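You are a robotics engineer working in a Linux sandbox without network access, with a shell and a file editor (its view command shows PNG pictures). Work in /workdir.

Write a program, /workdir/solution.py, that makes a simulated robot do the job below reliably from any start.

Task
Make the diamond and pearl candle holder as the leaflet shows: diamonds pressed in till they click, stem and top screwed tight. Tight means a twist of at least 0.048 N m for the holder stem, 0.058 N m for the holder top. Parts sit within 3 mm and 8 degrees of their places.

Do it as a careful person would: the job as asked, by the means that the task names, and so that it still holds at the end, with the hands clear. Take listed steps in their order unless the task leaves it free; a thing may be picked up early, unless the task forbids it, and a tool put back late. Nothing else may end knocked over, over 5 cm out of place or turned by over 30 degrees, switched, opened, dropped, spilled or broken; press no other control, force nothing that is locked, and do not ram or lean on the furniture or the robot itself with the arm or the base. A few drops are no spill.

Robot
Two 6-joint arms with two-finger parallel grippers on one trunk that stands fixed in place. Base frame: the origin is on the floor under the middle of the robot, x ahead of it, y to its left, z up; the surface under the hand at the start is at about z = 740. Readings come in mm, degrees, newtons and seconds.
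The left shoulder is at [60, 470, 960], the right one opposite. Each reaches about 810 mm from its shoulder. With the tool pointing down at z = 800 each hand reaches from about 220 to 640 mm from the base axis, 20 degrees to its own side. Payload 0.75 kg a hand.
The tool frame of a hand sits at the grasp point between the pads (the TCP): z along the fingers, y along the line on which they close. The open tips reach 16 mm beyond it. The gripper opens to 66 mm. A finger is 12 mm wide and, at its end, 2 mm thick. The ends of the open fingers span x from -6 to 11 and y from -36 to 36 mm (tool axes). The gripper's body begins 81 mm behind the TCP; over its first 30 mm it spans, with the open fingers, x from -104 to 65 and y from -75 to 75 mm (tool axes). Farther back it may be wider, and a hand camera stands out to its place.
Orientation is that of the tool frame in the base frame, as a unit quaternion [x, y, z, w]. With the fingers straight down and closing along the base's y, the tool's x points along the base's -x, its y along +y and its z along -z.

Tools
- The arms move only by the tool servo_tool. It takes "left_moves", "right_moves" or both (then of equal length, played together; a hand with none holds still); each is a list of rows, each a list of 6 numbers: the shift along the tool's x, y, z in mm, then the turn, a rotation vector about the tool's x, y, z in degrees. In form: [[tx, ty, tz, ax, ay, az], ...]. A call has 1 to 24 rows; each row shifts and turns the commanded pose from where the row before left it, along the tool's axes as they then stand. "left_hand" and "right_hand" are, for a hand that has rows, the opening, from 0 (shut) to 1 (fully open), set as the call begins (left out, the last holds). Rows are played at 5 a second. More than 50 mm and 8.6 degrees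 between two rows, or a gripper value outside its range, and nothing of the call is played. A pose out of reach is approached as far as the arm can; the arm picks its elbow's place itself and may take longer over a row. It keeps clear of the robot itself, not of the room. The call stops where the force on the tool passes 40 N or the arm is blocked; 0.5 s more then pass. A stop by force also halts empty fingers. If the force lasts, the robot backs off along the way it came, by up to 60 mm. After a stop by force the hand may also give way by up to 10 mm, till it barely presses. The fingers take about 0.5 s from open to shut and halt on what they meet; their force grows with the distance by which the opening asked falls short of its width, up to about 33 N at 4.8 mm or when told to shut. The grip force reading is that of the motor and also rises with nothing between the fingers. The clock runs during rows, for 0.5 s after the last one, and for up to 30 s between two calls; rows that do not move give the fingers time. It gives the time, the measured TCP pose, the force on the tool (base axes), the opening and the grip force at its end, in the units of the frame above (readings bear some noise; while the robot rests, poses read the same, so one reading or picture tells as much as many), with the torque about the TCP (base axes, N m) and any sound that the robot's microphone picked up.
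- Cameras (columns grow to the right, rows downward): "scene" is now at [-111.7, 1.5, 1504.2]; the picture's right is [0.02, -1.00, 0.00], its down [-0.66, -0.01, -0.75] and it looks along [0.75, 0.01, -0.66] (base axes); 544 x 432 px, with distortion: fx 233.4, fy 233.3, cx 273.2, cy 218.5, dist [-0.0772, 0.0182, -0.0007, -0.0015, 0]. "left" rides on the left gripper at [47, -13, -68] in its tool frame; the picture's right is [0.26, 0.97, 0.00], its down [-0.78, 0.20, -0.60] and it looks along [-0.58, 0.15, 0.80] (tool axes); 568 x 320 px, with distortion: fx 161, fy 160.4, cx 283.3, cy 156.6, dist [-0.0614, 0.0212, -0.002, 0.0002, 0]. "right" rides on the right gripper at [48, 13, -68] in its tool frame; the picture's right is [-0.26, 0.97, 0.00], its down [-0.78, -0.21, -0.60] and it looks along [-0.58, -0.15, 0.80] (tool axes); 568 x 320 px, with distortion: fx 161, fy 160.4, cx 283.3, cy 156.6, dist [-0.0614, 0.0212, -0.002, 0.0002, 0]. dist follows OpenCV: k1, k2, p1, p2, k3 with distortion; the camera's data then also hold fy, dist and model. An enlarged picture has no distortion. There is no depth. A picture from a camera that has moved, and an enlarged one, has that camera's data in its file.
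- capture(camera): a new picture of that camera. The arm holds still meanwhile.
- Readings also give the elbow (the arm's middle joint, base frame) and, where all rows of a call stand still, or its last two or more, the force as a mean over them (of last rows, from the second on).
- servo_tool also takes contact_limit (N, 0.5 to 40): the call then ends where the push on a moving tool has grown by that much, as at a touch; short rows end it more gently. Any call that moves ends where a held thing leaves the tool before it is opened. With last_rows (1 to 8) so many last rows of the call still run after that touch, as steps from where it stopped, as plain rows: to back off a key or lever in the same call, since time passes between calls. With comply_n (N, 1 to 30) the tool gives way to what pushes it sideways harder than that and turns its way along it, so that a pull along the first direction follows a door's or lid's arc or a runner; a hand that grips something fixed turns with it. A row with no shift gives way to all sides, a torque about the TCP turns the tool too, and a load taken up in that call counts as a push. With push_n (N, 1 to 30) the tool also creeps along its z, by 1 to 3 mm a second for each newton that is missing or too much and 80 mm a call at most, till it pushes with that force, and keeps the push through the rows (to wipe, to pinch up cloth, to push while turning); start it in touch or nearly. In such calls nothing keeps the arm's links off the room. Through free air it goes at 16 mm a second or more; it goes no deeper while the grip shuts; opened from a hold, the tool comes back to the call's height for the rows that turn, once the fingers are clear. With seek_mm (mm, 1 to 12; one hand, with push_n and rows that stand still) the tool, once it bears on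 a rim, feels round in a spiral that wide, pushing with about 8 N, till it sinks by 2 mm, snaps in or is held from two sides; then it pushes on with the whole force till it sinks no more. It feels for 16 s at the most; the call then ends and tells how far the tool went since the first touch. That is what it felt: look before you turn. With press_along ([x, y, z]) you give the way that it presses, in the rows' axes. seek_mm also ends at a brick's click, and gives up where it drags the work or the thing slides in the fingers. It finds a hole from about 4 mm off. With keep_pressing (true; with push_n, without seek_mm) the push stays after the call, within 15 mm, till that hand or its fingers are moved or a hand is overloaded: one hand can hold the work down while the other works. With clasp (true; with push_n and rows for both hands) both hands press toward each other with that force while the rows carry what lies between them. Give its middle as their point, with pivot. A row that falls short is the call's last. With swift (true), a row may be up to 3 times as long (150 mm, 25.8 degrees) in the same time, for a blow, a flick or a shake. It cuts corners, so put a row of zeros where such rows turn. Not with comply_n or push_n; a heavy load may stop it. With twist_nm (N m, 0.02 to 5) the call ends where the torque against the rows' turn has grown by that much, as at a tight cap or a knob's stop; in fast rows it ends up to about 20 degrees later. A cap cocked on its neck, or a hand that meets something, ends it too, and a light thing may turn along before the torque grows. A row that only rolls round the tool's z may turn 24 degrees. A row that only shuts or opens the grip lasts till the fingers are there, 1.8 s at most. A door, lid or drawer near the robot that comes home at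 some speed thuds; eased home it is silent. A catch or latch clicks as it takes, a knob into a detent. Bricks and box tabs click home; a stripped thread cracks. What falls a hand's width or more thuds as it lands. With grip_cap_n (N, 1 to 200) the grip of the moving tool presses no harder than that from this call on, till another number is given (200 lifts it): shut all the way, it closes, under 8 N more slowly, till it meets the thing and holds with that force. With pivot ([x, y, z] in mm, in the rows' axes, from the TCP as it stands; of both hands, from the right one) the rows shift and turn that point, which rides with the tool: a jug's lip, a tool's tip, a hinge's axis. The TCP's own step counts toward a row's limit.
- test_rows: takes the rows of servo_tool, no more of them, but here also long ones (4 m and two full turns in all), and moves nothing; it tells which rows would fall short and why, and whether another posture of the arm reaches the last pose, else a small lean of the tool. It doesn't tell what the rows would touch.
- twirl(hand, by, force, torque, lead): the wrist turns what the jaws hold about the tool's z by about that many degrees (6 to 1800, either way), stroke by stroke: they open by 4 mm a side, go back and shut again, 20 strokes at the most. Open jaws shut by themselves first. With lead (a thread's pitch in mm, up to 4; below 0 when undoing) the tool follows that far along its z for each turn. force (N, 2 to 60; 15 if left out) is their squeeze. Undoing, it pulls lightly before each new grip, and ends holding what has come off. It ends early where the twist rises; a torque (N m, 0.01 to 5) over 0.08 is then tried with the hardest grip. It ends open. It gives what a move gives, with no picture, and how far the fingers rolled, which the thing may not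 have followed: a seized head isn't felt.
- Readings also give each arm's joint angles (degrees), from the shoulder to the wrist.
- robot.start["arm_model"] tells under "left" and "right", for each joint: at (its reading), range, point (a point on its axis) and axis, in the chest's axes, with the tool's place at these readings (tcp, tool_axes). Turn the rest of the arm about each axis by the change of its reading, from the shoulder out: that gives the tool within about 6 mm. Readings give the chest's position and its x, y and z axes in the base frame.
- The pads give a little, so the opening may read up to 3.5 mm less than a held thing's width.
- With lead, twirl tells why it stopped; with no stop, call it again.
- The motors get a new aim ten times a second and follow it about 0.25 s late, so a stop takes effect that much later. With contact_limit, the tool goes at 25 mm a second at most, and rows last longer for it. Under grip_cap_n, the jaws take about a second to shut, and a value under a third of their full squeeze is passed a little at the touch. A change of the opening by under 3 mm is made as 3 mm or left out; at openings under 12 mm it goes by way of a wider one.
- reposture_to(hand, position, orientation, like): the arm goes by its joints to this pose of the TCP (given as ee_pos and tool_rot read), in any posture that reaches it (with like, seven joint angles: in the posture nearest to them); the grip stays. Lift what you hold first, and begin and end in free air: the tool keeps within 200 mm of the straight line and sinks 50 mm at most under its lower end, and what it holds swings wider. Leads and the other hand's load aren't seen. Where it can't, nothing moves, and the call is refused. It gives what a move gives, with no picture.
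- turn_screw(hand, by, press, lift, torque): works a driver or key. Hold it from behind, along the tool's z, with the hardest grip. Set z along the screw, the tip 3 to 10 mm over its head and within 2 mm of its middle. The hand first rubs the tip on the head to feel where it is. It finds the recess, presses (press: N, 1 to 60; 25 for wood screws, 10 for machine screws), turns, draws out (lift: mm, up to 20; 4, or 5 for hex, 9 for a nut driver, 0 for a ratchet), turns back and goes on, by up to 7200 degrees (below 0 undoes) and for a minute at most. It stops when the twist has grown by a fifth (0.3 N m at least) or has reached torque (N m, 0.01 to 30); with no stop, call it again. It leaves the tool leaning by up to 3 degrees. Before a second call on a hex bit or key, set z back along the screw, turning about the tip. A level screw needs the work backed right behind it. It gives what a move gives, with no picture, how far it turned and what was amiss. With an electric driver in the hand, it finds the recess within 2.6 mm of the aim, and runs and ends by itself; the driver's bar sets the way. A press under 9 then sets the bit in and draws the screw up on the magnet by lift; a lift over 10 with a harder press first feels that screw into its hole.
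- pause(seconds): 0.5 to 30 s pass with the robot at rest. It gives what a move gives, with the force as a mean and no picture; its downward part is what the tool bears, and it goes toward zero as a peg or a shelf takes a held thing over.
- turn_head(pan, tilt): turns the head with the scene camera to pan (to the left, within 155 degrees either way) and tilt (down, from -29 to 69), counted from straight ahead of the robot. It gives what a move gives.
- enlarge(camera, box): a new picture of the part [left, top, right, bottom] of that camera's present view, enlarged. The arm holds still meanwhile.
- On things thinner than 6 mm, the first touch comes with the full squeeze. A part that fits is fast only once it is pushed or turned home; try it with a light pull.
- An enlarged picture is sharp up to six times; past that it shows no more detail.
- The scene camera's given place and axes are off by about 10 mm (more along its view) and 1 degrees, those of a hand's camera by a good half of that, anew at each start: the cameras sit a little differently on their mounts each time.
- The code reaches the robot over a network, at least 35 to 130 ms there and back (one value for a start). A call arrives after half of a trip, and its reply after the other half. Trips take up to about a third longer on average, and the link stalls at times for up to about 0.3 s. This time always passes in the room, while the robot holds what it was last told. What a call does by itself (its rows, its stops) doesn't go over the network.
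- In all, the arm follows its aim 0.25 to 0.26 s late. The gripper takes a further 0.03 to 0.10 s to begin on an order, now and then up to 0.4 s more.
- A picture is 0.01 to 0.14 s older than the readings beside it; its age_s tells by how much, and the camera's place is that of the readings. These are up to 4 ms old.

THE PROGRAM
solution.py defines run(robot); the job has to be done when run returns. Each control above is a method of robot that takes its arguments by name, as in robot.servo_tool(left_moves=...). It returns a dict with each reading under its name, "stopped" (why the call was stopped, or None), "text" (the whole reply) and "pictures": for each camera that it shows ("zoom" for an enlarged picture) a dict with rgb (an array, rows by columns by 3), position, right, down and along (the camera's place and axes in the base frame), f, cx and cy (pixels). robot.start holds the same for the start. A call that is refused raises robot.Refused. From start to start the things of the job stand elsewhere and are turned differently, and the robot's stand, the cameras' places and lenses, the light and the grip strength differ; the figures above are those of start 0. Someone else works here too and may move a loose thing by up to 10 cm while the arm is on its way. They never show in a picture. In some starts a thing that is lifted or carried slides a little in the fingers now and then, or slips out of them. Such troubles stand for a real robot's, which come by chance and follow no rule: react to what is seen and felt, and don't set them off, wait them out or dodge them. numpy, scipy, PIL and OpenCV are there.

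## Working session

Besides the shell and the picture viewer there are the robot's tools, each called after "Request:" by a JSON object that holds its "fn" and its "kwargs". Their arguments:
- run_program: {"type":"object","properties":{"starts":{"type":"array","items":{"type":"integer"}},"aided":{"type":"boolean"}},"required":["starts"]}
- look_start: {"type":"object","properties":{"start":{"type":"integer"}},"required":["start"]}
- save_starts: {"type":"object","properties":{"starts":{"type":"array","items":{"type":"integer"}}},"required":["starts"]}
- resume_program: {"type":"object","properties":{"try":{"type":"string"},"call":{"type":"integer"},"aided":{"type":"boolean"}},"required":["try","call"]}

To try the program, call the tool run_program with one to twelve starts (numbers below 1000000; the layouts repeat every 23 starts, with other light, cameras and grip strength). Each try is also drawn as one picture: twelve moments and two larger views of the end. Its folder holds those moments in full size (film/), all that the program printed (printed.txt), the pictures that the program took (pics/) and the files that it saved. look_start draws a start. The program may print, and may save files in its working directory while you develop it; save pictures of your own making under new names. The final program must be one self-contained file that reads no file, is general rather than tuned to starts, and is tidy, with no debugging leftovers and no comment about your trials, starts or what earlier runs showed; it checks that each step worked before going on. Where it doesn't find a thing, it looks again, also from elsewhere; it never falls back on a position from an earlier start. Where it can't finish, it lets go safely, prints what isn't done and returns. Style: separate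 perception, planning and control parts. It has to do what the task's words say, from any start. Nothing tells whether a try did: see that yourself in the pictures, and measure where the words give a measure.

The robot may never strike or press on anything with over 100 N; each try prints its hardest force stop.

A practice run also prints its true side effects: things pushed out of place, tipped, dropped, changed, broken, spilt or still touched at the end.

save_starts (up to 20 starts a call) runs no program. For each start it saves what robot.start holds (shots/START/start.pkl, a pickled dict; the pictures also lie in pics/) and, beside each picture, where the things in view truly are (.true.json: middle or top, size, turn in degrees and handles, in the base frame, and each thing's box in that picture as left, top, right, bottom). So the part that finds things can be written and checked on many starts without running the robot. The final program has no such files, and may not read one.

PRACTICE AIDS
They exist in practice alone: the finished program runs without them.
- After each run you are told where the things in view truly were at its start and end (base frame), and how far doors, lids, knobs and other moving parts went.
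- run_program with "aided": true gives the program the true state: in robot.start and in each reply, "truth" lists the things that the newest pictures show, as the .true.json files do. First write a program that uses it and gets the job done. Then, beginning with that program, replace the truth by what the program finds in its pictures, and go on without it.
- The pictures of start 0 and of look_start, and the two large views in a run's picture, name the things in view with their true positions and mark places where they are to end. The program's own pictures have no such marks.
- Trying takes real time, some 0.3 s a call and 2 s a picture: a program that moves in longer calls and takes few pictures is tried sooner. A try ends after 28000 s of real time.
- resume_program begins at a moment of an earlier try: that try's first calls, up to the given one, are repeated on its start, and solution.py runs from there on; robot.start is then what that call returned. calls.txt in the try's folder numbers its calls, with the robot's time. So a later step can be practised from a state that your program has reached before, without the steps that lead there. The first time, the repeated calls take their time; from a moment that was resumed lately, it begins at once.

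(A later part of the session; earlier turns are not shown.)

```bash
cd /workdir; cat src/00_head.py src/10_geometry.py src/15_hand.py
```

```text
"""Assembles the diamond and pearl candle holder."""

import math
from dataclasses import dataclass, field
from functools import cached_property, lru_cache

import cv2
import numpy as np
from scipy.spatial.transform import Rotation

TABLE = 740.0
CHEST = 960.0
SIDES = ("left", "right")


# ======================================================================================
# Geometry
# ======================================================================================

X, Y, Z = np.eye(3)


def unit(v):
    v = np.asarray(v, float)
    return v / np.maximum(np.linalg.norm(v, axis=-1, keepdims=True), 1e-12)


def rotation(vector):
    """Rotation matrix of a rotation vector in degrees."""
    return cv2.Rodrigues(np.radians(np.asarray(vector, float)))[0]


def rotation_vector(matrix):
    """Rotation vector in degrees of a rotation matrix."""
    return Rotation.from_matrix(matrix).as_rotvec(degrees=True)


def angle_between(a, b):
    return math.degrees(math.acos(np.clip(unit(a) @ unit(b), -1, 1)))


def wrap(angle, period=360.0):
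    return (angle + period / 2) % period - period / 2


def heading(azimuth, tilt=90.0):
    """Unit vector that leans from the vertical by `tilt` toward `azimuth`."""
    a, t = math.radians(azimuth), math.radians(tilt)
    return np.array([math.cos(a) * math.sin(t), math.sin(a) * math.sin(t), math.cos(t)])


def azimuth_of(v):
    return math.degrees(math.atan2(v[1], v[0]))


def pose(orientation=None, position=(0, 0, 0)):
    T = np.eye(4)
    if orientation is not None:
        T[:3, :3] = orientation
    T[:3, 3] = position
    return T


def inverse(T):
    return pose(T[:3, :3].T, -T[:3, :3].T @ T[:3, 3])


def transform(T, points):
    return np.asarray(points, float) @ T[:3, :3].T + T[:3, 3]


def shifted(T, shift):
    return pose(T[:3, :3], T[:3, 3] + shift)


def turn_onto(a, b):
    """The shortest rotation that takes direction a to direction b."""
    axis = np.cross(a, b)
    if np.linalg.norm(axis) < 1e-9:
        axis = np.cross(a, X if abs(a[0]) < 0.9 else Y)
    return rotation(unit(axis) * angle_between(a, b))


def axis_pose(position, axis=Z):
    """Pose of a body of revolution."""
    return pose(turn_onto(Z, axis), position)


def flat_pose(x, y, yaw):
    """Pose of a thing whose origin lies on the table."""
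    return pose(rotation([0, 0, yaw]), (x, y, TABLE))


def blend(A, B, share):
    turn = rotation_vector(A[:3, :3].T @ B[:3, :3])
    return pose(A[:3, :3] @ rotation(turn * share), A[:3, 3] + (B[:3, 3] - A[:3, 3]) * share)


def circle(radius, height=0.0, count=32, centre=(0.0, 0.0)):
    a = np.arange(count) * 2 * np.pi / count
    return np.c_[centre[0] + radius * np.cos(a), centre[1] + radius * np.sin(a), np.full(count, height)]


def lathe(profile, count=32, centre=(0.0, 0.0)):
    """Corner points of a convex body of revolution given as (radius, height) pairs."""
    return np.vstack([circle(r, h, count, centre) for r, h in profile])


def box(xs, ys, zs):
    return np.array([[x, y, z] for x in xs for y in ys for z in zs], float)


def read_pose(reply, side):
    return pose(Rotation.from_quat(reply[side + "_tool_rot"]).as_matrix(), reply[side + "_ee_pos"])


class Kinematics:
    """A six-joint arm with a spherical wrist; joint angles in degrees."""

    JOINTS = [0, 1, 3, 4, 5, 6]

    def __init__(self, model, chest):
        point = np.array(model["point"])[self.JOINTS] + chest
        axis = np.array(model["axis"])[self.JOINTS]
        at = np.array(model["at"])[self.JOINTS]
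        self.limits = np.array(model["range"])[self.JOINTS]
        self.shoulder = point[1]
        upper, fore = point[2] - point[1], point[4] - point[2]
        hand = np.array(model["tcp"]) + chest - point[4]
        self.upper, self.fore, self.hand = (float(np.linalg.norm(v)) for v in (upper, fore, hand))
        self.bend = at[2] - angle_between(upper, fore)
        self.signs = np.sign([axis[0] @ Z, 1, 1, axis[3] @ fore, 1, axis[5] @ hand])

    def chain(self, q):
        """Elbow, wrist and tool pose."""
        a = q * self.signs
        waist = rotation([0, 0, a[0]])
        elbow = self.shoulder + self.upper * heading(a[0], a[1] + self.bend)
        wrist = elbow + self.fore * heading(a[0], a[1] + a[2])
        R = waist @ rotation([0, a[1] + a[2], 0]) @ rotation([0, 0, a[3]])
        R = R @ rotation([0, a[4], 0]) @ rotation([0, 0, a[5]])
        return elbow, wrist, pose(R, wrist + self.hand * R[:, 2])

    def forward(self, q):
        return self.chain(q)[2]

    def stretch(self, T):
        """Distance from the shoulder to the wrist."""
        return float(np.linalg.norm(T[:3, 3] - self.hand * T[:3, 2] - self.shoulder))

    def solve(self, T, near=None):
        """Joint angles for a tool pose, or None. Of the two wrist postures the one closer to `near`."""
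        w = T[:3, 3] - self.hand * T[:3, 2] - self.shoulder
        d = float(np.linalg.norm(w))
        if not 150 < d < self.upper + self.fore - 0.5:
            return None
        at_shoulder = math.degrees(math.acos((d * d + self.upper**2 - self.fore**2) / (2 * d * self.upper)))
        at_wrist = math.degrees(math.acos((d * d + self.fore**2 - self.upper**2) / (2 * d * self.fore)))
        waist, slope = azimuth_of(w), math.degrees(math.acos(w[2] / d))
        lift, fore = slope - at_shoulder - self.bend, slope + at_wrist
        M = (rotation([0, 0, waist]) @ rotation([0, fore, 0])).T @ T[:3, :3]
        pitch = math.degrees(math.acos(np.clip(M[2, 2], -1, 1)))
        roll, spin = azimuth_of(M[:2, 2]), azimuth_of((-M[2, 0], M[2, 1]))
        options = [
            np.array([waist, lift, fore - lift, wrap(roll + flip), sign * pitch, wrap(spin + flip)]) * self.signs
            for sign, flip in ((1, 0), (-1, 180))
        ]
        return min(options, key=lambda q: abs(q[3] - (0 if near is None else near[3])))

    def margin(self, q):
        """Degrees left to the nearest joint limit."""
        return float(np.minimum(q - self.limits[:, 0], self.limits[:, 1] - q).min())

    def torques(self, q, force, point):
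        """Torques in N m with which the joints exert a force at a point that rides with the tool."""
        local = transform(inverse(self.forward(q)), point)
        moved = np.array([transform(self.forward(q + 0.01 * e), local) for e in np.eye(6)])
        return np.degrees((moved - point) @ force / 0.01) / 1000

    def loads(self, q):
        """Rough gravity torques on the joints, N m."""
        elbow, wrist, T = self.chain(q)
        out = heading(q[0] * self.signs[0])
        hand = 0.55 * wrist + 0.45 * T[:3, 3]
        masses = [(0.8, (self.shoulder + elbow) / 2), (0.9, (elbow + wrist) / 2), (0.9, hand)]
        moment = np.cross(hand - wrist, -Z) * 0.9
        fore = unit(wrist - elbow)
        pitch_axis = rotation(fore * q[3] * self.signs[3]) @ np.cross(Z, out)
        return 0.0098 * np.array([
            0,
            sum(m * (c - self.shoulder) @ out for m, c in masses),
            sum(m * (c - elbow) @ out for m, c in masses[1:]),
            moment @ fore * self.signs[3],
            moment @ pitch_axis,
            0,
        ])
# ======================================================================================
# The hand's own shape, in its tool frame
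# ======================================================================================

OPENING = 66.0
TIP = 15.7
PAD_MIDDLE = 3.5
# Cross sections of a finger: z, its span in x, and its span outward from half the opening.
FINGER = np.array([
    (-81.0, -22.0, 22.0, 6.0, 28.0),
    (-60.0, -28.0, 28.0, 6.0, 30.0),
    (-45.0, -23.0, 24.0, 6.0, 27.0),
    (-22.0, -14.3, 16.3, 3.8, 18.3),
    (TIP, -0.75, 9.2, -0.1, 1.65),
])


def finger_section(z):
    return [np.interp(z, FINGER[:, 0], FINGER[:, k]) for k in (1, 2, 3, 4)]


def finger_distance(points, gap):
    """Approximate signed distance of points from the nearer finger."""
    x, y, z = points[..., 0], np.abs(points[..., 1]) - gap / 2, points[..., 2]
    low, high, inner, outer = finger_section(z)
    excess = np.stack([0.95 * np.maximum(low - x, x - high), np.maximum(inner - y, 0.94 * (y - outer)),
                       np.maximum(z - TIP, FINGER[0, 0] - z)])
    return np.linalg.norm(np.maximum(excess, 0), axis=0) + np.minimum(excess.max(0), 0)


def finger_ends(gap):
    """The two fingers' wedge-shaped ends as convex solids."""
    end = np.vstack([box(s[1:3], s[3:5] + gap / 2, s[:1]) for s in FINGER[-2:]])
    return [end, end * [1, -1, 1]]


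@lru_cache(maxsize=64)
def hand_spheres(side, gap):
    """Spheres (x, y, z, radius) that stand for the hand in collision tests."""
    points = []
    for z in (TIP, 12, 8, 4, 0, -5, -10, -16, -23, -30, -40, -50, -60, -70):
        low, high, inner, outer = finger_section(z)
        points.append(box(np.linspace(low, high, 3 if z > -20 else 4), (gap / 2 + inner, gap / 2 + outer), (z,)))
    finger = np.vstack(points)
    groups = [
        (np.vstack([finger, finger * [1, -1, 1]]), 0.0),
        (box((-12, 12), (-62, -31, 0, 31, 62), (-98,)), 19.0),
        (box((56,), (-15 if side == "left" else 15,), (-82,)), 22.0),
        (box((-80, -50), (0,), (-114,)), 32.0),
        (box((0,), (0,), (-135, -170, -205)), 48.0),
    ]
    return np.vstack([np.c_[p, np.full(len(p), r)] for p, r in groups])
```

```bash
cd /workdir; cat src/20_vision.py src/25_calibration.py
```

```text
# ======================================================================================
# Perception: pictures and the fitting of shapes to their edges
# ======================================================================================


class View:
    """One picture with its lens and the pose `T` of its camera (x right, y down, z ahead)."""

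    def __init__(self, picture, camera, tool=None, joints=None, gap=None):
        self.camera, self.tool, self.joints, self.gap = camera, tool, joints, gap
        self.rgb = np.asarray(picture["rgb"])
        self.height, self.width = self.rgb.shape[:2]
        self.focal = np.array([picture["f"], picture.get("fy", picture["f"])], float)
        self.centre = np.array([picture["cx"], picture["cy"]], float)
        self.distortion = np.array(picture.get("dist", np.zeros(5)), float)
        axes = np.array([picture["right"], picture["down"], picture["along"]], float).T
        self.stated = pose(Rotation.from_matrix(axes).as_matrix(), picture["position"])
        self.T = self.stated
        self.hand = None

    @cached_property
    def gray(self):
        return cv2.cvtColor(self.rgb, cv2.COLOR_RGB2GRAY).astype(np.float32)

    @cached_property
    def gradient(self):
        smooth = cv2.GaussianBlur(self.gray, (0, 0), 0.9)
        return np.dstack([cv2.Sobel(smooth, cv2.CV_32F, *d, scale=1 / 8) for d in ((1, 0), (0, 1))])

    @cached_property
    def grain(self):
        """Size of the gradients that noise alone makes."""
        return max(float(np.percentile(np.linalg.norm(self.gradient, axis=2), 35)), 0.25)

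    @property
    def eye(self):
        return self.T[:3, 3]

    def project(self, points, T=None):
        T = self.T if T is None else T
        v = (np.asarray(points, float) - T[:3, 3]) @ T[:3, :3]
        depth = np.maximum(v[..., 2], 1.0)
        x, y = np.clip(v[..., 0] / depth, -3, 3), np.clip(v[..., 1] / depth, -3, 3)
        k1, k2, p1, p2, _ = self.distortion
        r = x * x + y * y
        k = 1 + k1 * r + k2 * r * r
        u = x * k + 2 * p1 * x * y + p2 * (r + 2 * x * x)
        w = y * k + p1 * (r + 2 * y * y) + 2 * p2 * x * y
        return np.stack([u, w], -1) * self.focal + self.centre

    def ray(self, pixel):
        """Direction in the base frame of a pixel of an enlarged picture."""
        flat = (np.asarray(pixel, float) - self.centre) / self.focal
        return unit(np.concatenate([flat, np.ones_like(flat[..., :1])], -1) @ self.T[:3, :3].T)

    def on_plane(self, pixel, height):
        ray = self.ray(pixel)
        return self.eye + ray * ((height - self.eye[2]) / ray[..., 2])[..., None]

    def scale(self, point):
        """Pixels per millimetre at a point."""
        return self.focal[0] / max((point - self.eye) @ self.T[:3, 2], 1.0)

    def contains(self, pixels, border=3):
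        u, v = pixels[..., 0], pixels[..., 1]
        return (u >= border) & (v >= border) & (u < self.width - border) & (v < self.height - border)

    def covered(self, points, margin=1.0, behind=True):
        """Which points the camera's own hand hides; with `behind`, also those that have it as backdrop."""
        if self.hand is None:
            return np.zeros(len(points), bool)
        eye, ends = transform(inverse(self.hand), self.eye), transform(inverse(self.hand), points)
        length = np.linalg.norm(ends - eye, axis=1)
        reach = np.full(len(ends), 125.0) if behind else np.minimum(length - 2 * margin - 1, 125.0)
        along = 25 + (reach[:, None] - 25) * np.linspace(0, 1, 40)
        samples = eye + unit(ends - eye)[:, None] * along[..., None]
        return finger_distance(samples, self.gap).min(1) < margin


def sample(image, pixels):
    """Image values at an array of fractional pixel positions."""
    flat = pixels.reshape(-1, pixels.shape[-2], 2).astype(np.float32)
    parts = [cv2.remap(image, flat[i:i + 30000], None, cv2.INTER_LINEAR) for i in range(0, len(flat), 30000)]
    return np.concatenate(parts).reshape(pixels.shape[:-1] + image.shape[2:])


@dataclass
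class Rim:
    """A circular edge about a body's z axis, seen from above (`face` 1), below (-1) or both (0)."""

    radius: float
    height: float
    face: int = 0
    centre: tuple = (0.0, 0.0)
    contrast: int = 0


@dataclass
class Shape:
    """What a thing looks like: the outline of some convex solids and some rims inside it."""

    solids: list
    rims: list = field(default_factory=list)
    contrast: int = 0  # 1 where the outside is known to be the brighter side, -1 the darker
    spacing: float = 1.2

    def contour(self, view, T):
        """Edge points in the body's frame, their pixels, outward normals in the picture and contrasts."""
        eye = transform(inverse(T), view.eye)
        ahead = unit(-eye)
        plane = turn_onto(Z, ahead)[:, :2]

        def flatten(points):
            d = points - eye
            return 1000 * (d @ plane) / np.maximum(d @ ahead, 1.0)[:, None]

        hulls = []
        for corners in self.solids:
            flat = flatten(corners)
            order = cv2.convexHull(flat.astype(np.float32), returnPoints=False)[:, 0]
            hulls.append((corners[order], flat[order]))
        points, tangents, contrast = [], [], []
        for i, (corners, _) in enumerate(hulls):
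            sides = np.roll(corners, -1, 0) - corners
            ends = np.cumsum(np.linalg.norm(sides, axis=1))
            at = np.arange(self.spacing / 2, ends[-1], self.spacing)
            k = np.searchsorted(ends, at)
            P = corners[k] + sides[k] - unit(sides[k]) * (ends[k] - at)[:, None]
            keep = np.ones(len(P), bool)
            for j, (_, flat) in enumerate(hulls):
                if j != i:
                    keep &= ~inside_convex(flat, flatten(P))
            points.append(P[keep])
            tangents.append(unit(sides[k])[keep])
            contrast.append(np.full(keep.sum(), self.contrast))
        for rim in self.rims:
            above = 1 if eye[2] > rim.height else -1
            if rim.face * above >= 0:
                P = circle(rim.radius, rim.height, int(2 * np.pi * rim.radius / self.spacing), rim.centre)
                points.append(P)
                tangents.append(-above * unit(np.cross(Z, P - [*rim.centre, rim.height])))
                contrast.append(np.full(len(P), rim.contrast))
        points, tangents, contrast = np.vstack(points), np.vstack(tangents), np.concatenate(contrast)
        pixels = view.project(transform(T, points))
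        along = unit(view.project(transform(T, points + 0.1 * tangents)) - pixels)
        return Contour(points, pixels, np.c_[along[:, 1], -along[:, 0]], contrast)


def inside_convex(polygon, points):
    sides = np.roll(polygon, -1, 0) - polygon
    d = points[:, None] - polygon
    return (sides[:, 0] * d[..., 1] - sides[:, 1] * d[..., 0] > 0).all(1)


@dataclass
class Contour:
    points: np.ndarray
    pixels: np.ndarray
    normals: np.ndarray
    contrast: np.ndarray

    def __len__(self):
        return len(self.points)

    def where(self, keep):
        return Contour(self.points[keep], self.pixels[keep], self.normals[keep], self.contrast[keep])


def visible_contour(view, shape, T, hidden=None):
    contour = shape.contour(view, T)
    points = transform(T, contour.points)
    keep = view.contains(contour.pixels) & ~(hidden or View.covered)(view, points)
    return contour.where(keep)


def edge_strength(view, pixels, normals, contrast):
    """How clearly the picture changes across the given normals, in units of its grain."""
    g = sample(view.gradient, pixels)
    across = g[..., 0] * normals[..., 0] + g[..., 1] * normals[..., 1]
    along = g[..., 0] * normals[..., 1] - g[..., 1] * normals[..., 0]
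    across = np.where(contrast == 0, np.abs(across), across * contrast)
    return np.maximum(across - 1.2 * np.abs(along), 0) / view.grain


def saturate(strength, half=4.0):
    return strength**2 / (strength**2 + half**2)


def nearest_edges(view, contour, reach):
    """For each contour point the distance in pixels to the likeliest edge, and a weight for it."""
    step = max(0.5, reach / 24)
    offsets = np.arange(-reach - step, reach + 1.5 * step, step)
    pixels = contour.pixels[:, None] + offsets[:, None] * contour.normals[:, None]
    s = edge_strength(view, pixels, contour.normals[:, None], contour.contrast[:, None])
    s *= view.contains(pixels, 2)
    low, mid, high = s[:, :-2], s[:, 1:-1], s[:, 2:]
    merit = np.log1p(mid / 2) * ((mid >= low) & (mid > high)) * np.exp(-0.7 * (offsets[1:-1] / reach) ** 2)
    k, i = merit.argmax(1), np.arange(len(s))
    a, b, c = low[i, k], mid[i, k], high[i, k]
    distance = offsets[k + 1] + step * np.clip(0.5 * (a - c) / np.minimum(a - 2 * b + c, -1e-6), -1, 1)
    return distance, saturate(b) * (merit[i, k] > 0)


def nudged(T, step):
    """A pose turned about its origin (degrees, base axes) and shifted."""
    return pose(rotation(step[:3]) @ T[:3, :3], T[:3, 3] + step[3:])


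def difference(T, origin):
    """The step that `nudged` needs to take `origin` to `T`."""
    return np.r_[rotation_vector(T[:3, :3] @ origin[:3, :3].T), T[:3, 3] - origin[:3, 3]]


@dataclass
class Fit:
    T: np.ndarray
    support: float  # share of the visible contour that lies on an edge
    information: np.ndarray
    count: int


def fit_shape(views, shape, T, doubt, reaches=(3, 2, 1.2, 0.8), hidden=None, prior=None):
    """Moves a shape onto the edges in some views.

    `doubt` tells how far it may stray from `prior` (or `T`): a covariance, or the spreads of three angles
    and three distances, in base axes. `reaches` are the search distances, in mm, of the successive rounds.
    """
    prior = T if prior is None else prior
    doubt = np.asarray(doubt, float)
    stiffness = np.linalg.inv(doubt if doubt.ndim == 2 else np.diag(doubt**2))
    for reach in reaches:
        found = [edge_equations(view, shape, T, reach, hidden) for view in views]
        if not any(found):
            return Fit(T, 0.0, np.zeros((6, 6)), 0)
        J, gap, clarity, tolerance, precision = map(np.concatenate, zip(*filter(None, found)))
        offset, step = difference(T, prior), np.zeros(6)
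        for widen in (3, 2, 1.4, 1, 1):
            w = clarity * precision / (1 + ((gap - J @ step) / (widen * tolerance)) ** 2) ** 2
            information = (J.T * w) @ J
            step = np.linalg.solve(information + stiffness, (J.T * w) @ gap - stiffness @ offset)
        T = nudged(T, step)
    return Fit(T, float(np.mean(clarity * (np.abs(gap - J @ step) < 1.5 * tolerance))), information, len(gap))


def edge_equations(view, shape, T, reach, hidden):
    """For each contour point: how it moves with the pose, how far its edge lies, and what that is worth."""
    contour = visible_contour(view, shape, T, hidden)
    if len(contour) < 6:
        return None
    points = transform(T, contour.points)
    scale = view.scale(points.mean(0))
    gap, clarity = nearest_edges(view, contour, max(reach * scale, 2.0))
    slope = np.stack([((view.project(points + 0.05 * e) - contour.pixels) * contour.normals).sum(1) / 0.05
                      for e in (X, Y, Z)], 1)
    J = np.c_[np.radians(np.cross(points - T[:3, 3], slope)), slope]
    tolerance = max(reach * scale / 3, 0.6)
    precision = 1 / max(0.25 * scale, 0.5, tolerance) ** 2
    return J, gap, clarity, np.full(len(gap), tolerance), np.full(len(gap), precision)


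def locate(view, shape, T, doubt, finest, hidden=None):
    """Like `fit_shape` for a pose that is only roughly known: tries several starts and keeps the best."""
    values, vectors = np.linalg.eigh(doubt[3:, 3:])
    spread = math.sqrt(values.sum())
    starts = [np.zeros(6)]
    if spread > 3 * finest:
        for k in (1, 2):
            step = doubt[:, 3:] @ vectors[:, k] / math.sqrt(values[k])
            starts += [step * share for share in (-1.5, -0.7, 0.7, 1.5)]
    reaches = [finest * k for k in (16, 10, 6, 3.5) if finest * k < 4 * spread] + [2 * finest, 1.3 * finest, finest]
    fits = [fit_shape([view], shape, nudged(T, step), 9 * doubt, reaches, hidden, T) for step in starts]
    return max(fits, key=lambda fit: fit.support * min(fit.count, 60))


# ======================================================================================
# Perception: where the hands and cameras truly are
# ======================================================================================


@dataclass
class Unknown:
    value: np.ndarray
    spread: np.ndarray

    def __post_init__(self):
        self.value, self.spread = np.array(self.value, float), np.array(self.spread, float)
        self.mean = self.value.copy()


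@dataclass
class Sighting:
    view: View
    mark: object  # the key of a landmark, or None for the camera's own hand
    seen: np.ndarray  # its pose in the camera's frame
    root: np.ndarray  # square root of the information
    slopes: dict = None


class Calibration:
    """Finds the joints' offsets and the cameras' mounts from sightings of fingers and landmarks."""

    JOINT_SPREAD = (1.5, 0.6, 0.6, 4.0, 2.0, 4.0)
    BEND_SPREAD = (1e-3, 0.02, 0.04, 0.2, 0.2, 1e-3)
    VIEW_NOISE = (0.1,) * 3 + (0.25,) * 3

    def __init__(self, start):
        self.kinematics, self.mounts, self.sightings = {}, {}, []
        self.unknowns = {("mount", "scene"): Unknown(np.zeros(6), (1.2,) * 3 + (12.0,) * 3)}
        for side in SIDES:
            self.kinematics[side] = Kinematics(start["arm_model"][side], np.array([0, 0, CHEST]))
            self.mounts[side] = inverse(read_pose(start, side)) @ View(start["pictures"][side], side).stated
            self.unknowns["offsets", side] = Unknown(np.zeros(6), self.JOINT_SPREAD)
            self.unknowns["bend", side] = Unknown(np.zeros(6), self.BEND_SPREAD)
            self.unknowns["mount", side] = Unknown(np.zeros(6), (0.7,) * 3 + (6.0,) * 3)
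        self.solve()

    def joint_errors(self, side, q):
        """True joint angles less their readings."""
        bend = self.unknowns["bend", side].value
        return self.unknowns["offsets", side].value + bend * self.kinematics[side].loads(q)

    def true_pose(self, side, T, q):
        k = self.kinematics[side]
        return k.forward(q + self.joint_errors(side, q)) @ inverse(k.forward(q)) @ T

    def mount(self, camera):
        """Pose of a hand's camera in the tool frame; for the scene camera, relative to its stated pose."""
        step = self.unknowns["mount", camera].value
        return self.mounts.get(camera, np.eye(4)) @ pose(rotation(step[:3]), step[3:])

    def place(self, view):
        """Gives a view the best known poses of its camera and hand."""
        if view.camera == "scene":
            view.T = view.stated @ self.mount("scene")
        else:
            tool = pose(view.stated[:3, :3] @ self.mounts[view.camera][:3, :3].T, view.tool)
            view.hand = self.true_pose(view.camera, tool, view.joints)
            view.T = view.hand @ self.mount(view.camera)
        return view

    def add_landmark(self, T, spread=(30.0, 30.0, 10.0)):
        """Registers a thing that stands flat on the table and returns its key."""
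        mark = ("landmark", len(self.unknowns))
        self.unknowns[mark] = Unknown((T[0, 3], T[1, 3], azimuth_of(T[:3, 0])), spread)
        self.solve(0)
        return mark

    def landmark(self, mark):
        return flat_pose(*self.unknowns[mark].value)

    def sighting(self, view, mark, T, root=np.eye(6)):
        sighting = Sighting(view, mark, inverse(view.T) @ T, root, {})
        keys = [(kind, view.camera) for kind in (("mount", "offsets", "bend") if mark else ("mount",))] + [mark]
        level = self.residual(sighting)
        for key in filter(self.unknowns.__contains__, keys):
            value, columns = self.unknowns[key].value, []
            for i in range(len(value)):
                value[i] += 0.01
                columns.append((self.residual(sighting) - level) / 0.01)
                value[i] -= 0.01
            sighting.slopes[key] = np.array(columns).T
        self.place(view)
        return sighting

    def residual(self, sighting):
        view = self.place(sighting.view)
        expected = self.landmark(sighting.mark) if sighting.mark else view.hand
        return sighting.root @ difference(view.T @ sighting.seen, expected)

    def jacobian(self, sighting):
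        J = np.zeros((6, len(self.covariance)))
        for key, slope in sighting.slopes.items():
            J[:, self.slots[key]] = slope
        return J

    def view_noise(self, view, T):
        """Covariance that a thing's seen pose owes to the camera's unsteadiness."""
        lever = np.eye(6)
        lever[3:, :3] = np.radians(np.cross(np.eye(3), T[:3, 3] - view.eye)).T
        return lever @ np.diag(np.square(self.VIEW_NOISE)) @ lever.T

    def doubt(self, view, mark):
        """Covariance of where a landmark, or the hand, will appear to be in a view."""
        T = self.landmark(mark) if mark else view.hand
        J = self.jacobian(self.sighting(view, mark, T))
        return J @ self.covariance @ J.T + self.view_noise(view, T)

    def add(self, view, mark, fit):
        noise = self.view_noise(view, fit.T) * (1.0 if mark else 0.25)
        information = fit.information @ np.linalg.inv(np.eye(6) + noise @ fit.information)
        values, vectors = np.linalg.eigh((information + information.T) / 2)
        root = np.sqrt(np.maximum(values, 0))[:, None] * vectors.T
        self.sightings.append(self.sighting(view, mark, fit.T, root))
        self.solve()

    def solve(self, rounds=3):
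        ends = np.cumsum([len(u.value) for u in self.unknowns.values()])
        self.slots = {key: slice(end - len(u.value), end) for (key, u), end in zip(self.unknowns.items(), ends)}
        spread = np.concatenate([u.spread for u in self.unknowns.values()])
        self.covariance = np.diag(spread**2)
        for k in range(max(rounds, 1)):
            normal = np.diag(spread**-2)
            pull = normal @ np.concatenate([u.mean - u.value for u in self.unknowns.values()])
            for sighting in self.sightings:
                J, r = self.jacobian(sighting), self.residual(sighting)
                fresh = k == 0 and rounds > 0 and sighting is self.sightings[-1]
                weight = 1.0 if fresh else 1 / (1 + r @ r / 25)
                normal += weight * J.T @ J
                pull -= weight * J.T @ r
            self.covariance = np.linalg.inv(normal)
            for key, unknown in self.unknowns.items():
                unknown.value += (self.covariance @ pull)[self.slots[key]]
```

```bash
cd /workdir; cat src/40_routes.py src/50_arm.py
```

```text
# ======================================================================================
# Planning: free space and routes
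# ======================================================================================


@dataclass
class Solid:
    """A box, or with `round` a cylinder about its z axis, given by half its sizes and a padding."""

    T: np.ndarray
    half: tuple
    round: bool = False
    padding: float = 0.0

    def distance(self, points):
        local = np.abs((points - self.T[:3, 3]) @ self.T[:3, :3])
        if self.round:
            excess = np.stack([np.hypot(local[:, 0], local[:, 1]) - self.half[0], local[:, 2] - self.half[2]])
        else:
            excess = (local - self.half).T
        return np.sqrt((np.maximum(excess, 0) ** 2).sum(0)) + np.minimum(excess.max(0), 0) - self.padding


ROBOT_PLATE = Solid(pose(position=(0, 0, TABLE)), (195, 900, 105))


def clearance(spheres, T, solids):
    """How far spheres that ride with the pose T are from the table and from some solids."""
    centres, radii = transform(T, spheres[:, :3]), spheres[:, 3]
    least = float((centres[:, 2] - radii).min()) - TABLE
    for solid in solids:
        if np.linalg.norm(solid.T[:3, 3] - T[:3, 3]) - np.linalg.norm(solid.half) - solid.padding < 260 + least:
            least = min(least, float((solid.distance(centres) - radii).min()))
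    return least


def posture(kinematics, T, stretch=580.0):
    """Joint angles for a pose, if they are well away from the limits and from a straight wrist or elbow."""
    q = kinematics.solve(T) if kinematics.stretch(T) < stretch else None
    if q is None or q[4] < 18 or abs(q[3]) > 115 or kinematics.margin(q) < 6:
        return None
    return q


def raised(kinematics, q, height):
    """The posture with the tool at least that high, drawn in toward the shoulder if need be."""
    T = kinematics.forward(q)
    if T[2, 3] >= height:
        return q
    inward = unit((kinematics.shoulder - T[:3, 3]) * [1, 1, 0])
    for drawn in range(0, 200, 15):
        above = posture(kinematics, shifted(T, Z * (height - T[2, 3]) + inward * drawn))
        if above is not None and np.abs(above - q).max() < 90:
            return above
    return q - [0, math.degrees((height - T[2, 3]) / 500), 0, 0, 0, 0]


def joint_path(kinematics, corners, step=40.0, turn=7.5):
    """Joint angles, one for each row, through some postures."""
    path = []
    for a, b in zip(corners, corners[1:]):
        poses = [kinematics.forward(a + (b - a) * s) for s in np.linspace(0, 1, 7)]
        moves = [difference(B, A) for A, B in zip(poses, poses[1:])]
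        count = math.ceil(6 * max(max(np.linalg.norm(m[3:]) / step, np.linalg.norm(m[:3]) / turn) for m in moves))
        path += [a + (b - a) * k / count for k in range(1, count + 1)]
    return path


def plan_route(kinematics, start, goal, spheres, solids, margin=22.0):
    """The shortest of a few routes that keeps its distance, or failing that the safest of them."""
    ends = [kinematics.forward(q) for q in (start, goal)]
    rooms = [clearance(spheres, T, solids) for T in ends]

    def shortfall(q):
        T = kinematics.forward(q)
        wanted = min([margin] + [room - 1.5 + 0.2 * np.linalg.norm(T[:3, 3] - end[:3, 3]) for room, end in zip(rooms, ends)])
        return wanted - clearance(spheres, T, solids)

    options = []
    for height in (0, 70, 100, 130, 165, 200, 250):
        corners = [start] + [raised(kinematics, q, TABLE + height) for q in (start, goal)] + [goal]
        worst = max(map(shortfall, joint_path(kinematics, corners, 15.0, 7.5)), default=0.0)
        options.append((max(worst, 0.0) + height / 1000, corners))
        if worst <= 0:
            break
    return joint_path(kinematics, min(options, key=lambda option: option[0])[1])


def tool_orientations(tilts, step):
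    """Orientations with the tool pointing down or leaning by the given angles, in all directions and spins."""
    down = np.diag([-1.0, 1.0, -1.0])
    return [turn_onto(-Z, -heading(lean, tilt)) @ rotation([0, 0, spin]) @ down
            for tilt in tilts for lean in (range(0, 360, 45) if tilt else [0]) for spin in range(0, 360, step)]


VIEW_ORIENTATIONS = tool_orientations((0, 15, 30, 45), 20)


def viewpoints(arm, point, distance, ray, solids, spheres, room=25.0):
    """Postures from which the hand's camera has a point at that distance along a ray of the tool frame.

    Yields the posture and the direction of view, nearest postures first.
    """
    offset = arm.calibration.mount(arm.side)[:3, 3] + unit(ray) * distance
    now, found = arm.joints, []
    for R in VIEW_ORIENTATIONS:
        T = pose(R, point - R @ offset)
        q = posture(arm.kinematics, T) if T[2, 3] > TABLE + TIP + room else None
        if q is not None and clearance(spheres, T, solids) > room:
            found.append((q, R @ unit(ray)))
    return sorted(found, key=lambda item: effort(now, item[0]))


def effort(a, b):
    """A measure, in degrees, of how far apart two postures are."""
    return float(np.linalg.norm((a - b) * [1.5, 1.5, 1.2, 0.7, 0.7, 0.5]))


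# ======================================================================================
# Control: the arms and cameras
# ======================================================================================

STILL = [0.0] * 6


class Arm:
    """One arm, commanded in true poses: it makes up for its joints' offsets, sag and friction."""

    # How far a joint trails its command, in degrees: with its weight (per N m) and against its travel.
    SAG = np.array([0.0, 0.136, 0.11, 0.6, 0.6, 0.0])
    DRAG = np.array([0.15, 0.17, 0.33, 0.16, 0.18, 0.2])
    DRAG_PER_LOAD = np.array([0.0, 0.077, 0.0, 0.0, 0.0, 0.0])
    GIVE = np.array([0.4, 0.2, 0.17, 0.9, 0.9, 0.0])  # degrees for each N m of a push
    SLACK = np.array([0.06, 0.06, 0.1, 0.15, 0.15, 0.4])  # errors that are not worth a move

    def __init__(self, robot, side, calibration):
        self.robot, self.side, self.calibration = robot, side, calibration
        self.sign = 1 if side == "left" else -1
        self.kinematics = calibration.kinematics[side]
        # What the joints need beyond that model, backward and forward: on the whole, and just here.
        self.trim, self.local = np.zeros((2, 6)), np.zeros((2, 6))
        self.take(robot.start)
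        self.command = self.order = None

    def take(self, reply):
        """Takes over the readings of a reply."""
        name = self.side + "_"
        self.read_pose = read_pose(reply, self.side)
        self.read_joints = np.array(reply[name + "joint angles"])[Kinematics.JOINTS]
        self.gap = reply[name + "finger_gap"]
        self.force = np.array(reply.get(name + "mean force", reply[name + "force"]))
        return reply

    @property
    def pose(self):
        return self.calibration.true_pose(self.side, self.read_pose, self.read_joints)

    @property
    def joints(self):
        rough = self.read_joints + self.calibration.joint_errors(self.side, self.read_joints)
        fine = self.kinematics.solve(self.pose, rough)
        return fine if fine is not None and np.abs(fine - rough).max() < 0.5 else rough

    def lead(self, q, way):
        """How far the command has to lie beyond q for the joints to come to rest there, travelling that way."""
        loads = self.kinematics.loads(q)
        learned = ((self.trim + self.local) * [(1 - way) / 2, (1 + way) / 2]).sum(0)
        return way * (self.DRAG + self.DRAG_PER_LOAD * np.abs(loads)) - self.SAG * loads + learned

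    def rows_for(self, order):
        """Rows that command some true joint angles."""
        self.order = order
        return self.rows_to(self.kinematics.forward(order - self.calibration.joint_errors(self.side, order)))

    def rows_to(self, target):
        """Rows that take the commanded pose to `target`, rounded as the robot rounds them."""
        step = difference(target, self.command)
        rows = []
        for left in range(math.ceil(max(np.linalg.norm(step[3:]) / 48, np.linalg.norm(step[:3]) / 8.2, 1)), 0, -1):
            move = inverse(self.command) @ blend(self.command, target, 1 / left)
            row = np.round(np.r_[move[:3, 3], rotation_vector(move[:3, :3])], 1)
            self.command = self.command @ pose(rotation(row[3:]), row[:3])
            rows.append(row.tolist())
        return rows

    def play(self, rows, gap=None, **options):
        """Plays rows, in as many calls as it takes, until one is stopped."""
        if gap is not None:
            options[self.side + "_hand"] = float(np.clip(gap / OPENING, 0, 1))
        for i in range(0, len(rows), 24):
            reply = self.take(self.robot.servo_tool(**{self.side + "_moves": rows[i:i + 24]}, **options))
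            if reply["stopped"] or "push_n" in options:
                self.command = None
            if reply["stopped"]:
                break
        return reply

    def follow(self, path, gap=None, rest=0, learn=True, **options):
        """Goes through joint angles, one row each, and learns how far the joints trailed."""
        if self.command is None:
            self.synchronise()
        start = self.joints
        path = np.array([start] + list(path))
        moving = np.abs(path - start).max(0) > self.SLACK
        held, rows, way = self.order, [], np.sign(path[-1] - start)
        self.local *= np.exp(-np.abs(path[-1] - start) / 6)
        for before, q in zip(path, path[1:]):
            way = np.where(np.abs(q - before) > 0.08, np.sign(q - before), way)
            rows += self.rows_for(np.where(moving, q + self.lead(q, way), held))
        reply = self.play(rows + [STILL] * rest or [STILL], gap, **options)
        if learn and len(path) > 1 and not reply["stopped"]:
            slow = moving & (np.abs(path[-1] - path[-2]) < 0.8)
            error = np.clip(path[-1] - self.joints, -0.5, 0.5) * [slow & (way < 0), slow & (way > 0)]
            self.local = np.clip(self.local + error, -0.6, 0.6)
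            lasting = 0.2 * self.local * (error != 0) * (np.abs(path[-1] - start) > 0.5)
            self.trim, self.local = self.trim + lasting, self.local - lasting
        return reply

    def line(self, target, step):
        """Joint angles along the straight way to a pose, `step` mm apart, as far as it is in reach."""
        start, q, path = self.pose, self.joints, []
        move = difference(target, start)
        count = math.ceil(max(np.linalg.norm(move[3:]) / step, np.linalg.norm(move[:3]) / min(step, 6), 1))
        for k in range(1, count + 1):
            q = self.kinematics.solve(blend(start, target, k / count), q)
            if q is None:
                break
            path.append(q)
        return path

    def move(self, target, step=4.0, **options):
        return self.follow(self.line(target, step), **{"rest": 1, **options})

    def descend(self, target, point=(0, 0, 0), across=1.1, along=1.4, tries=3):
        """Comes down onto a pose, slowly at the end, and tries again while a point of the tool is too far off."""
        if self.pose[2, 3] > target[2, 3] + 12:
            self.move(shifted(target, Z * 7), 7.0)
        for _ in range(tries):
            reply = self.move(target, 3.0)
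            error = transform(target, point) - transform(self.pose, point)
            if reply["stopped"] or (np.hypot(*error[:2]) < across and abs(error[2]) < along):
                break
        return reply

    def spin(self, angle, step=24.0, **options):
        """Turns the last joint alone."""
        if self.command is None:
            self.synchronise()
        count = math.ceil(abs(angle) / step)
        turn = round(angle / count, 1)
        self.command = self.command @ pose(rotation([0, 0, turn * count]))
        self.order = self.order + np.eye(6)[5] * turn * count * self.kinematics.signs[5]
        return self.play([[0.0] * 5 + [turn]] * count, **options)

    def press(self, force, point=(0, 0, 0), rows=6, rest=2, **options):
        """Leans straight down with a point of the tool, harder by about that many newtons."""
        held = self.order
        extra = self.GIVE * self.kinematics.torques(self.joints, -Z * force, transform(self.pose, point))
        ramp = [row for k in range(1, rows + 1) for row in self.rows_for(held + extra * k / rows)]
        return self.play(ramp + [STILL] * rest, **options)

    def synchronise(self):
        """Commands the pose at which the arm stands, after a call that has changed the command by itself."""
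        q = self.joints
        self.order = q + self.lead(q, np.zeros(6))
        self.command = self.kinematics.forward(self.order - self.calibration.joint_errors(self.side, q))
        self.take(self.robot.reposture_to(
            hand=self.side, position=self.command[:3, 3].tolist(),
            orientation=Rotation.from_matrix(self.command[:3, :3]).as_quat().tolist()))

    def set_gap(self, gap, rows=4, **options):
        return self.play([STILL] * rows, gap, **options)

    def view(self, picture):
        return self.calibration.place(View(picture, self.side, self.read_pose[:3, 3], self.read_joints, self.gap))

    def capture(self):
        return self.view(self.robot.capture(camera=self.side)["pictures"][self.side])

    def zoom(self, points):
        """An enlarged picture that holds some points."""
        whole = self.view(self.robot.start["pictures"][self.side])
        whole.T = self.pose @ self.calibration.mount(self.side)
        return self.view(self.robot.enlarge(camera=self.side, box=zoom_box(whole, points))["pictures"]["zoom"])


def zoom_box(view, points):
    """The box of a whole picture, of the same proportions, to enlarge so as to see some points."""
    pixels = view.project(points)
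    low, high, size = pixels.min(0), pixels.max(0), np.array([view.width, view.height], float)
    extent = size * np.clip(((high - low) / size).max(), 1 / 6.5, 0.6)
    corner = np.clip((low + high - extent) / 2, 0, size - extent)
    return [int(round(c)) for c in (*corner, *(corner + extent))]
```

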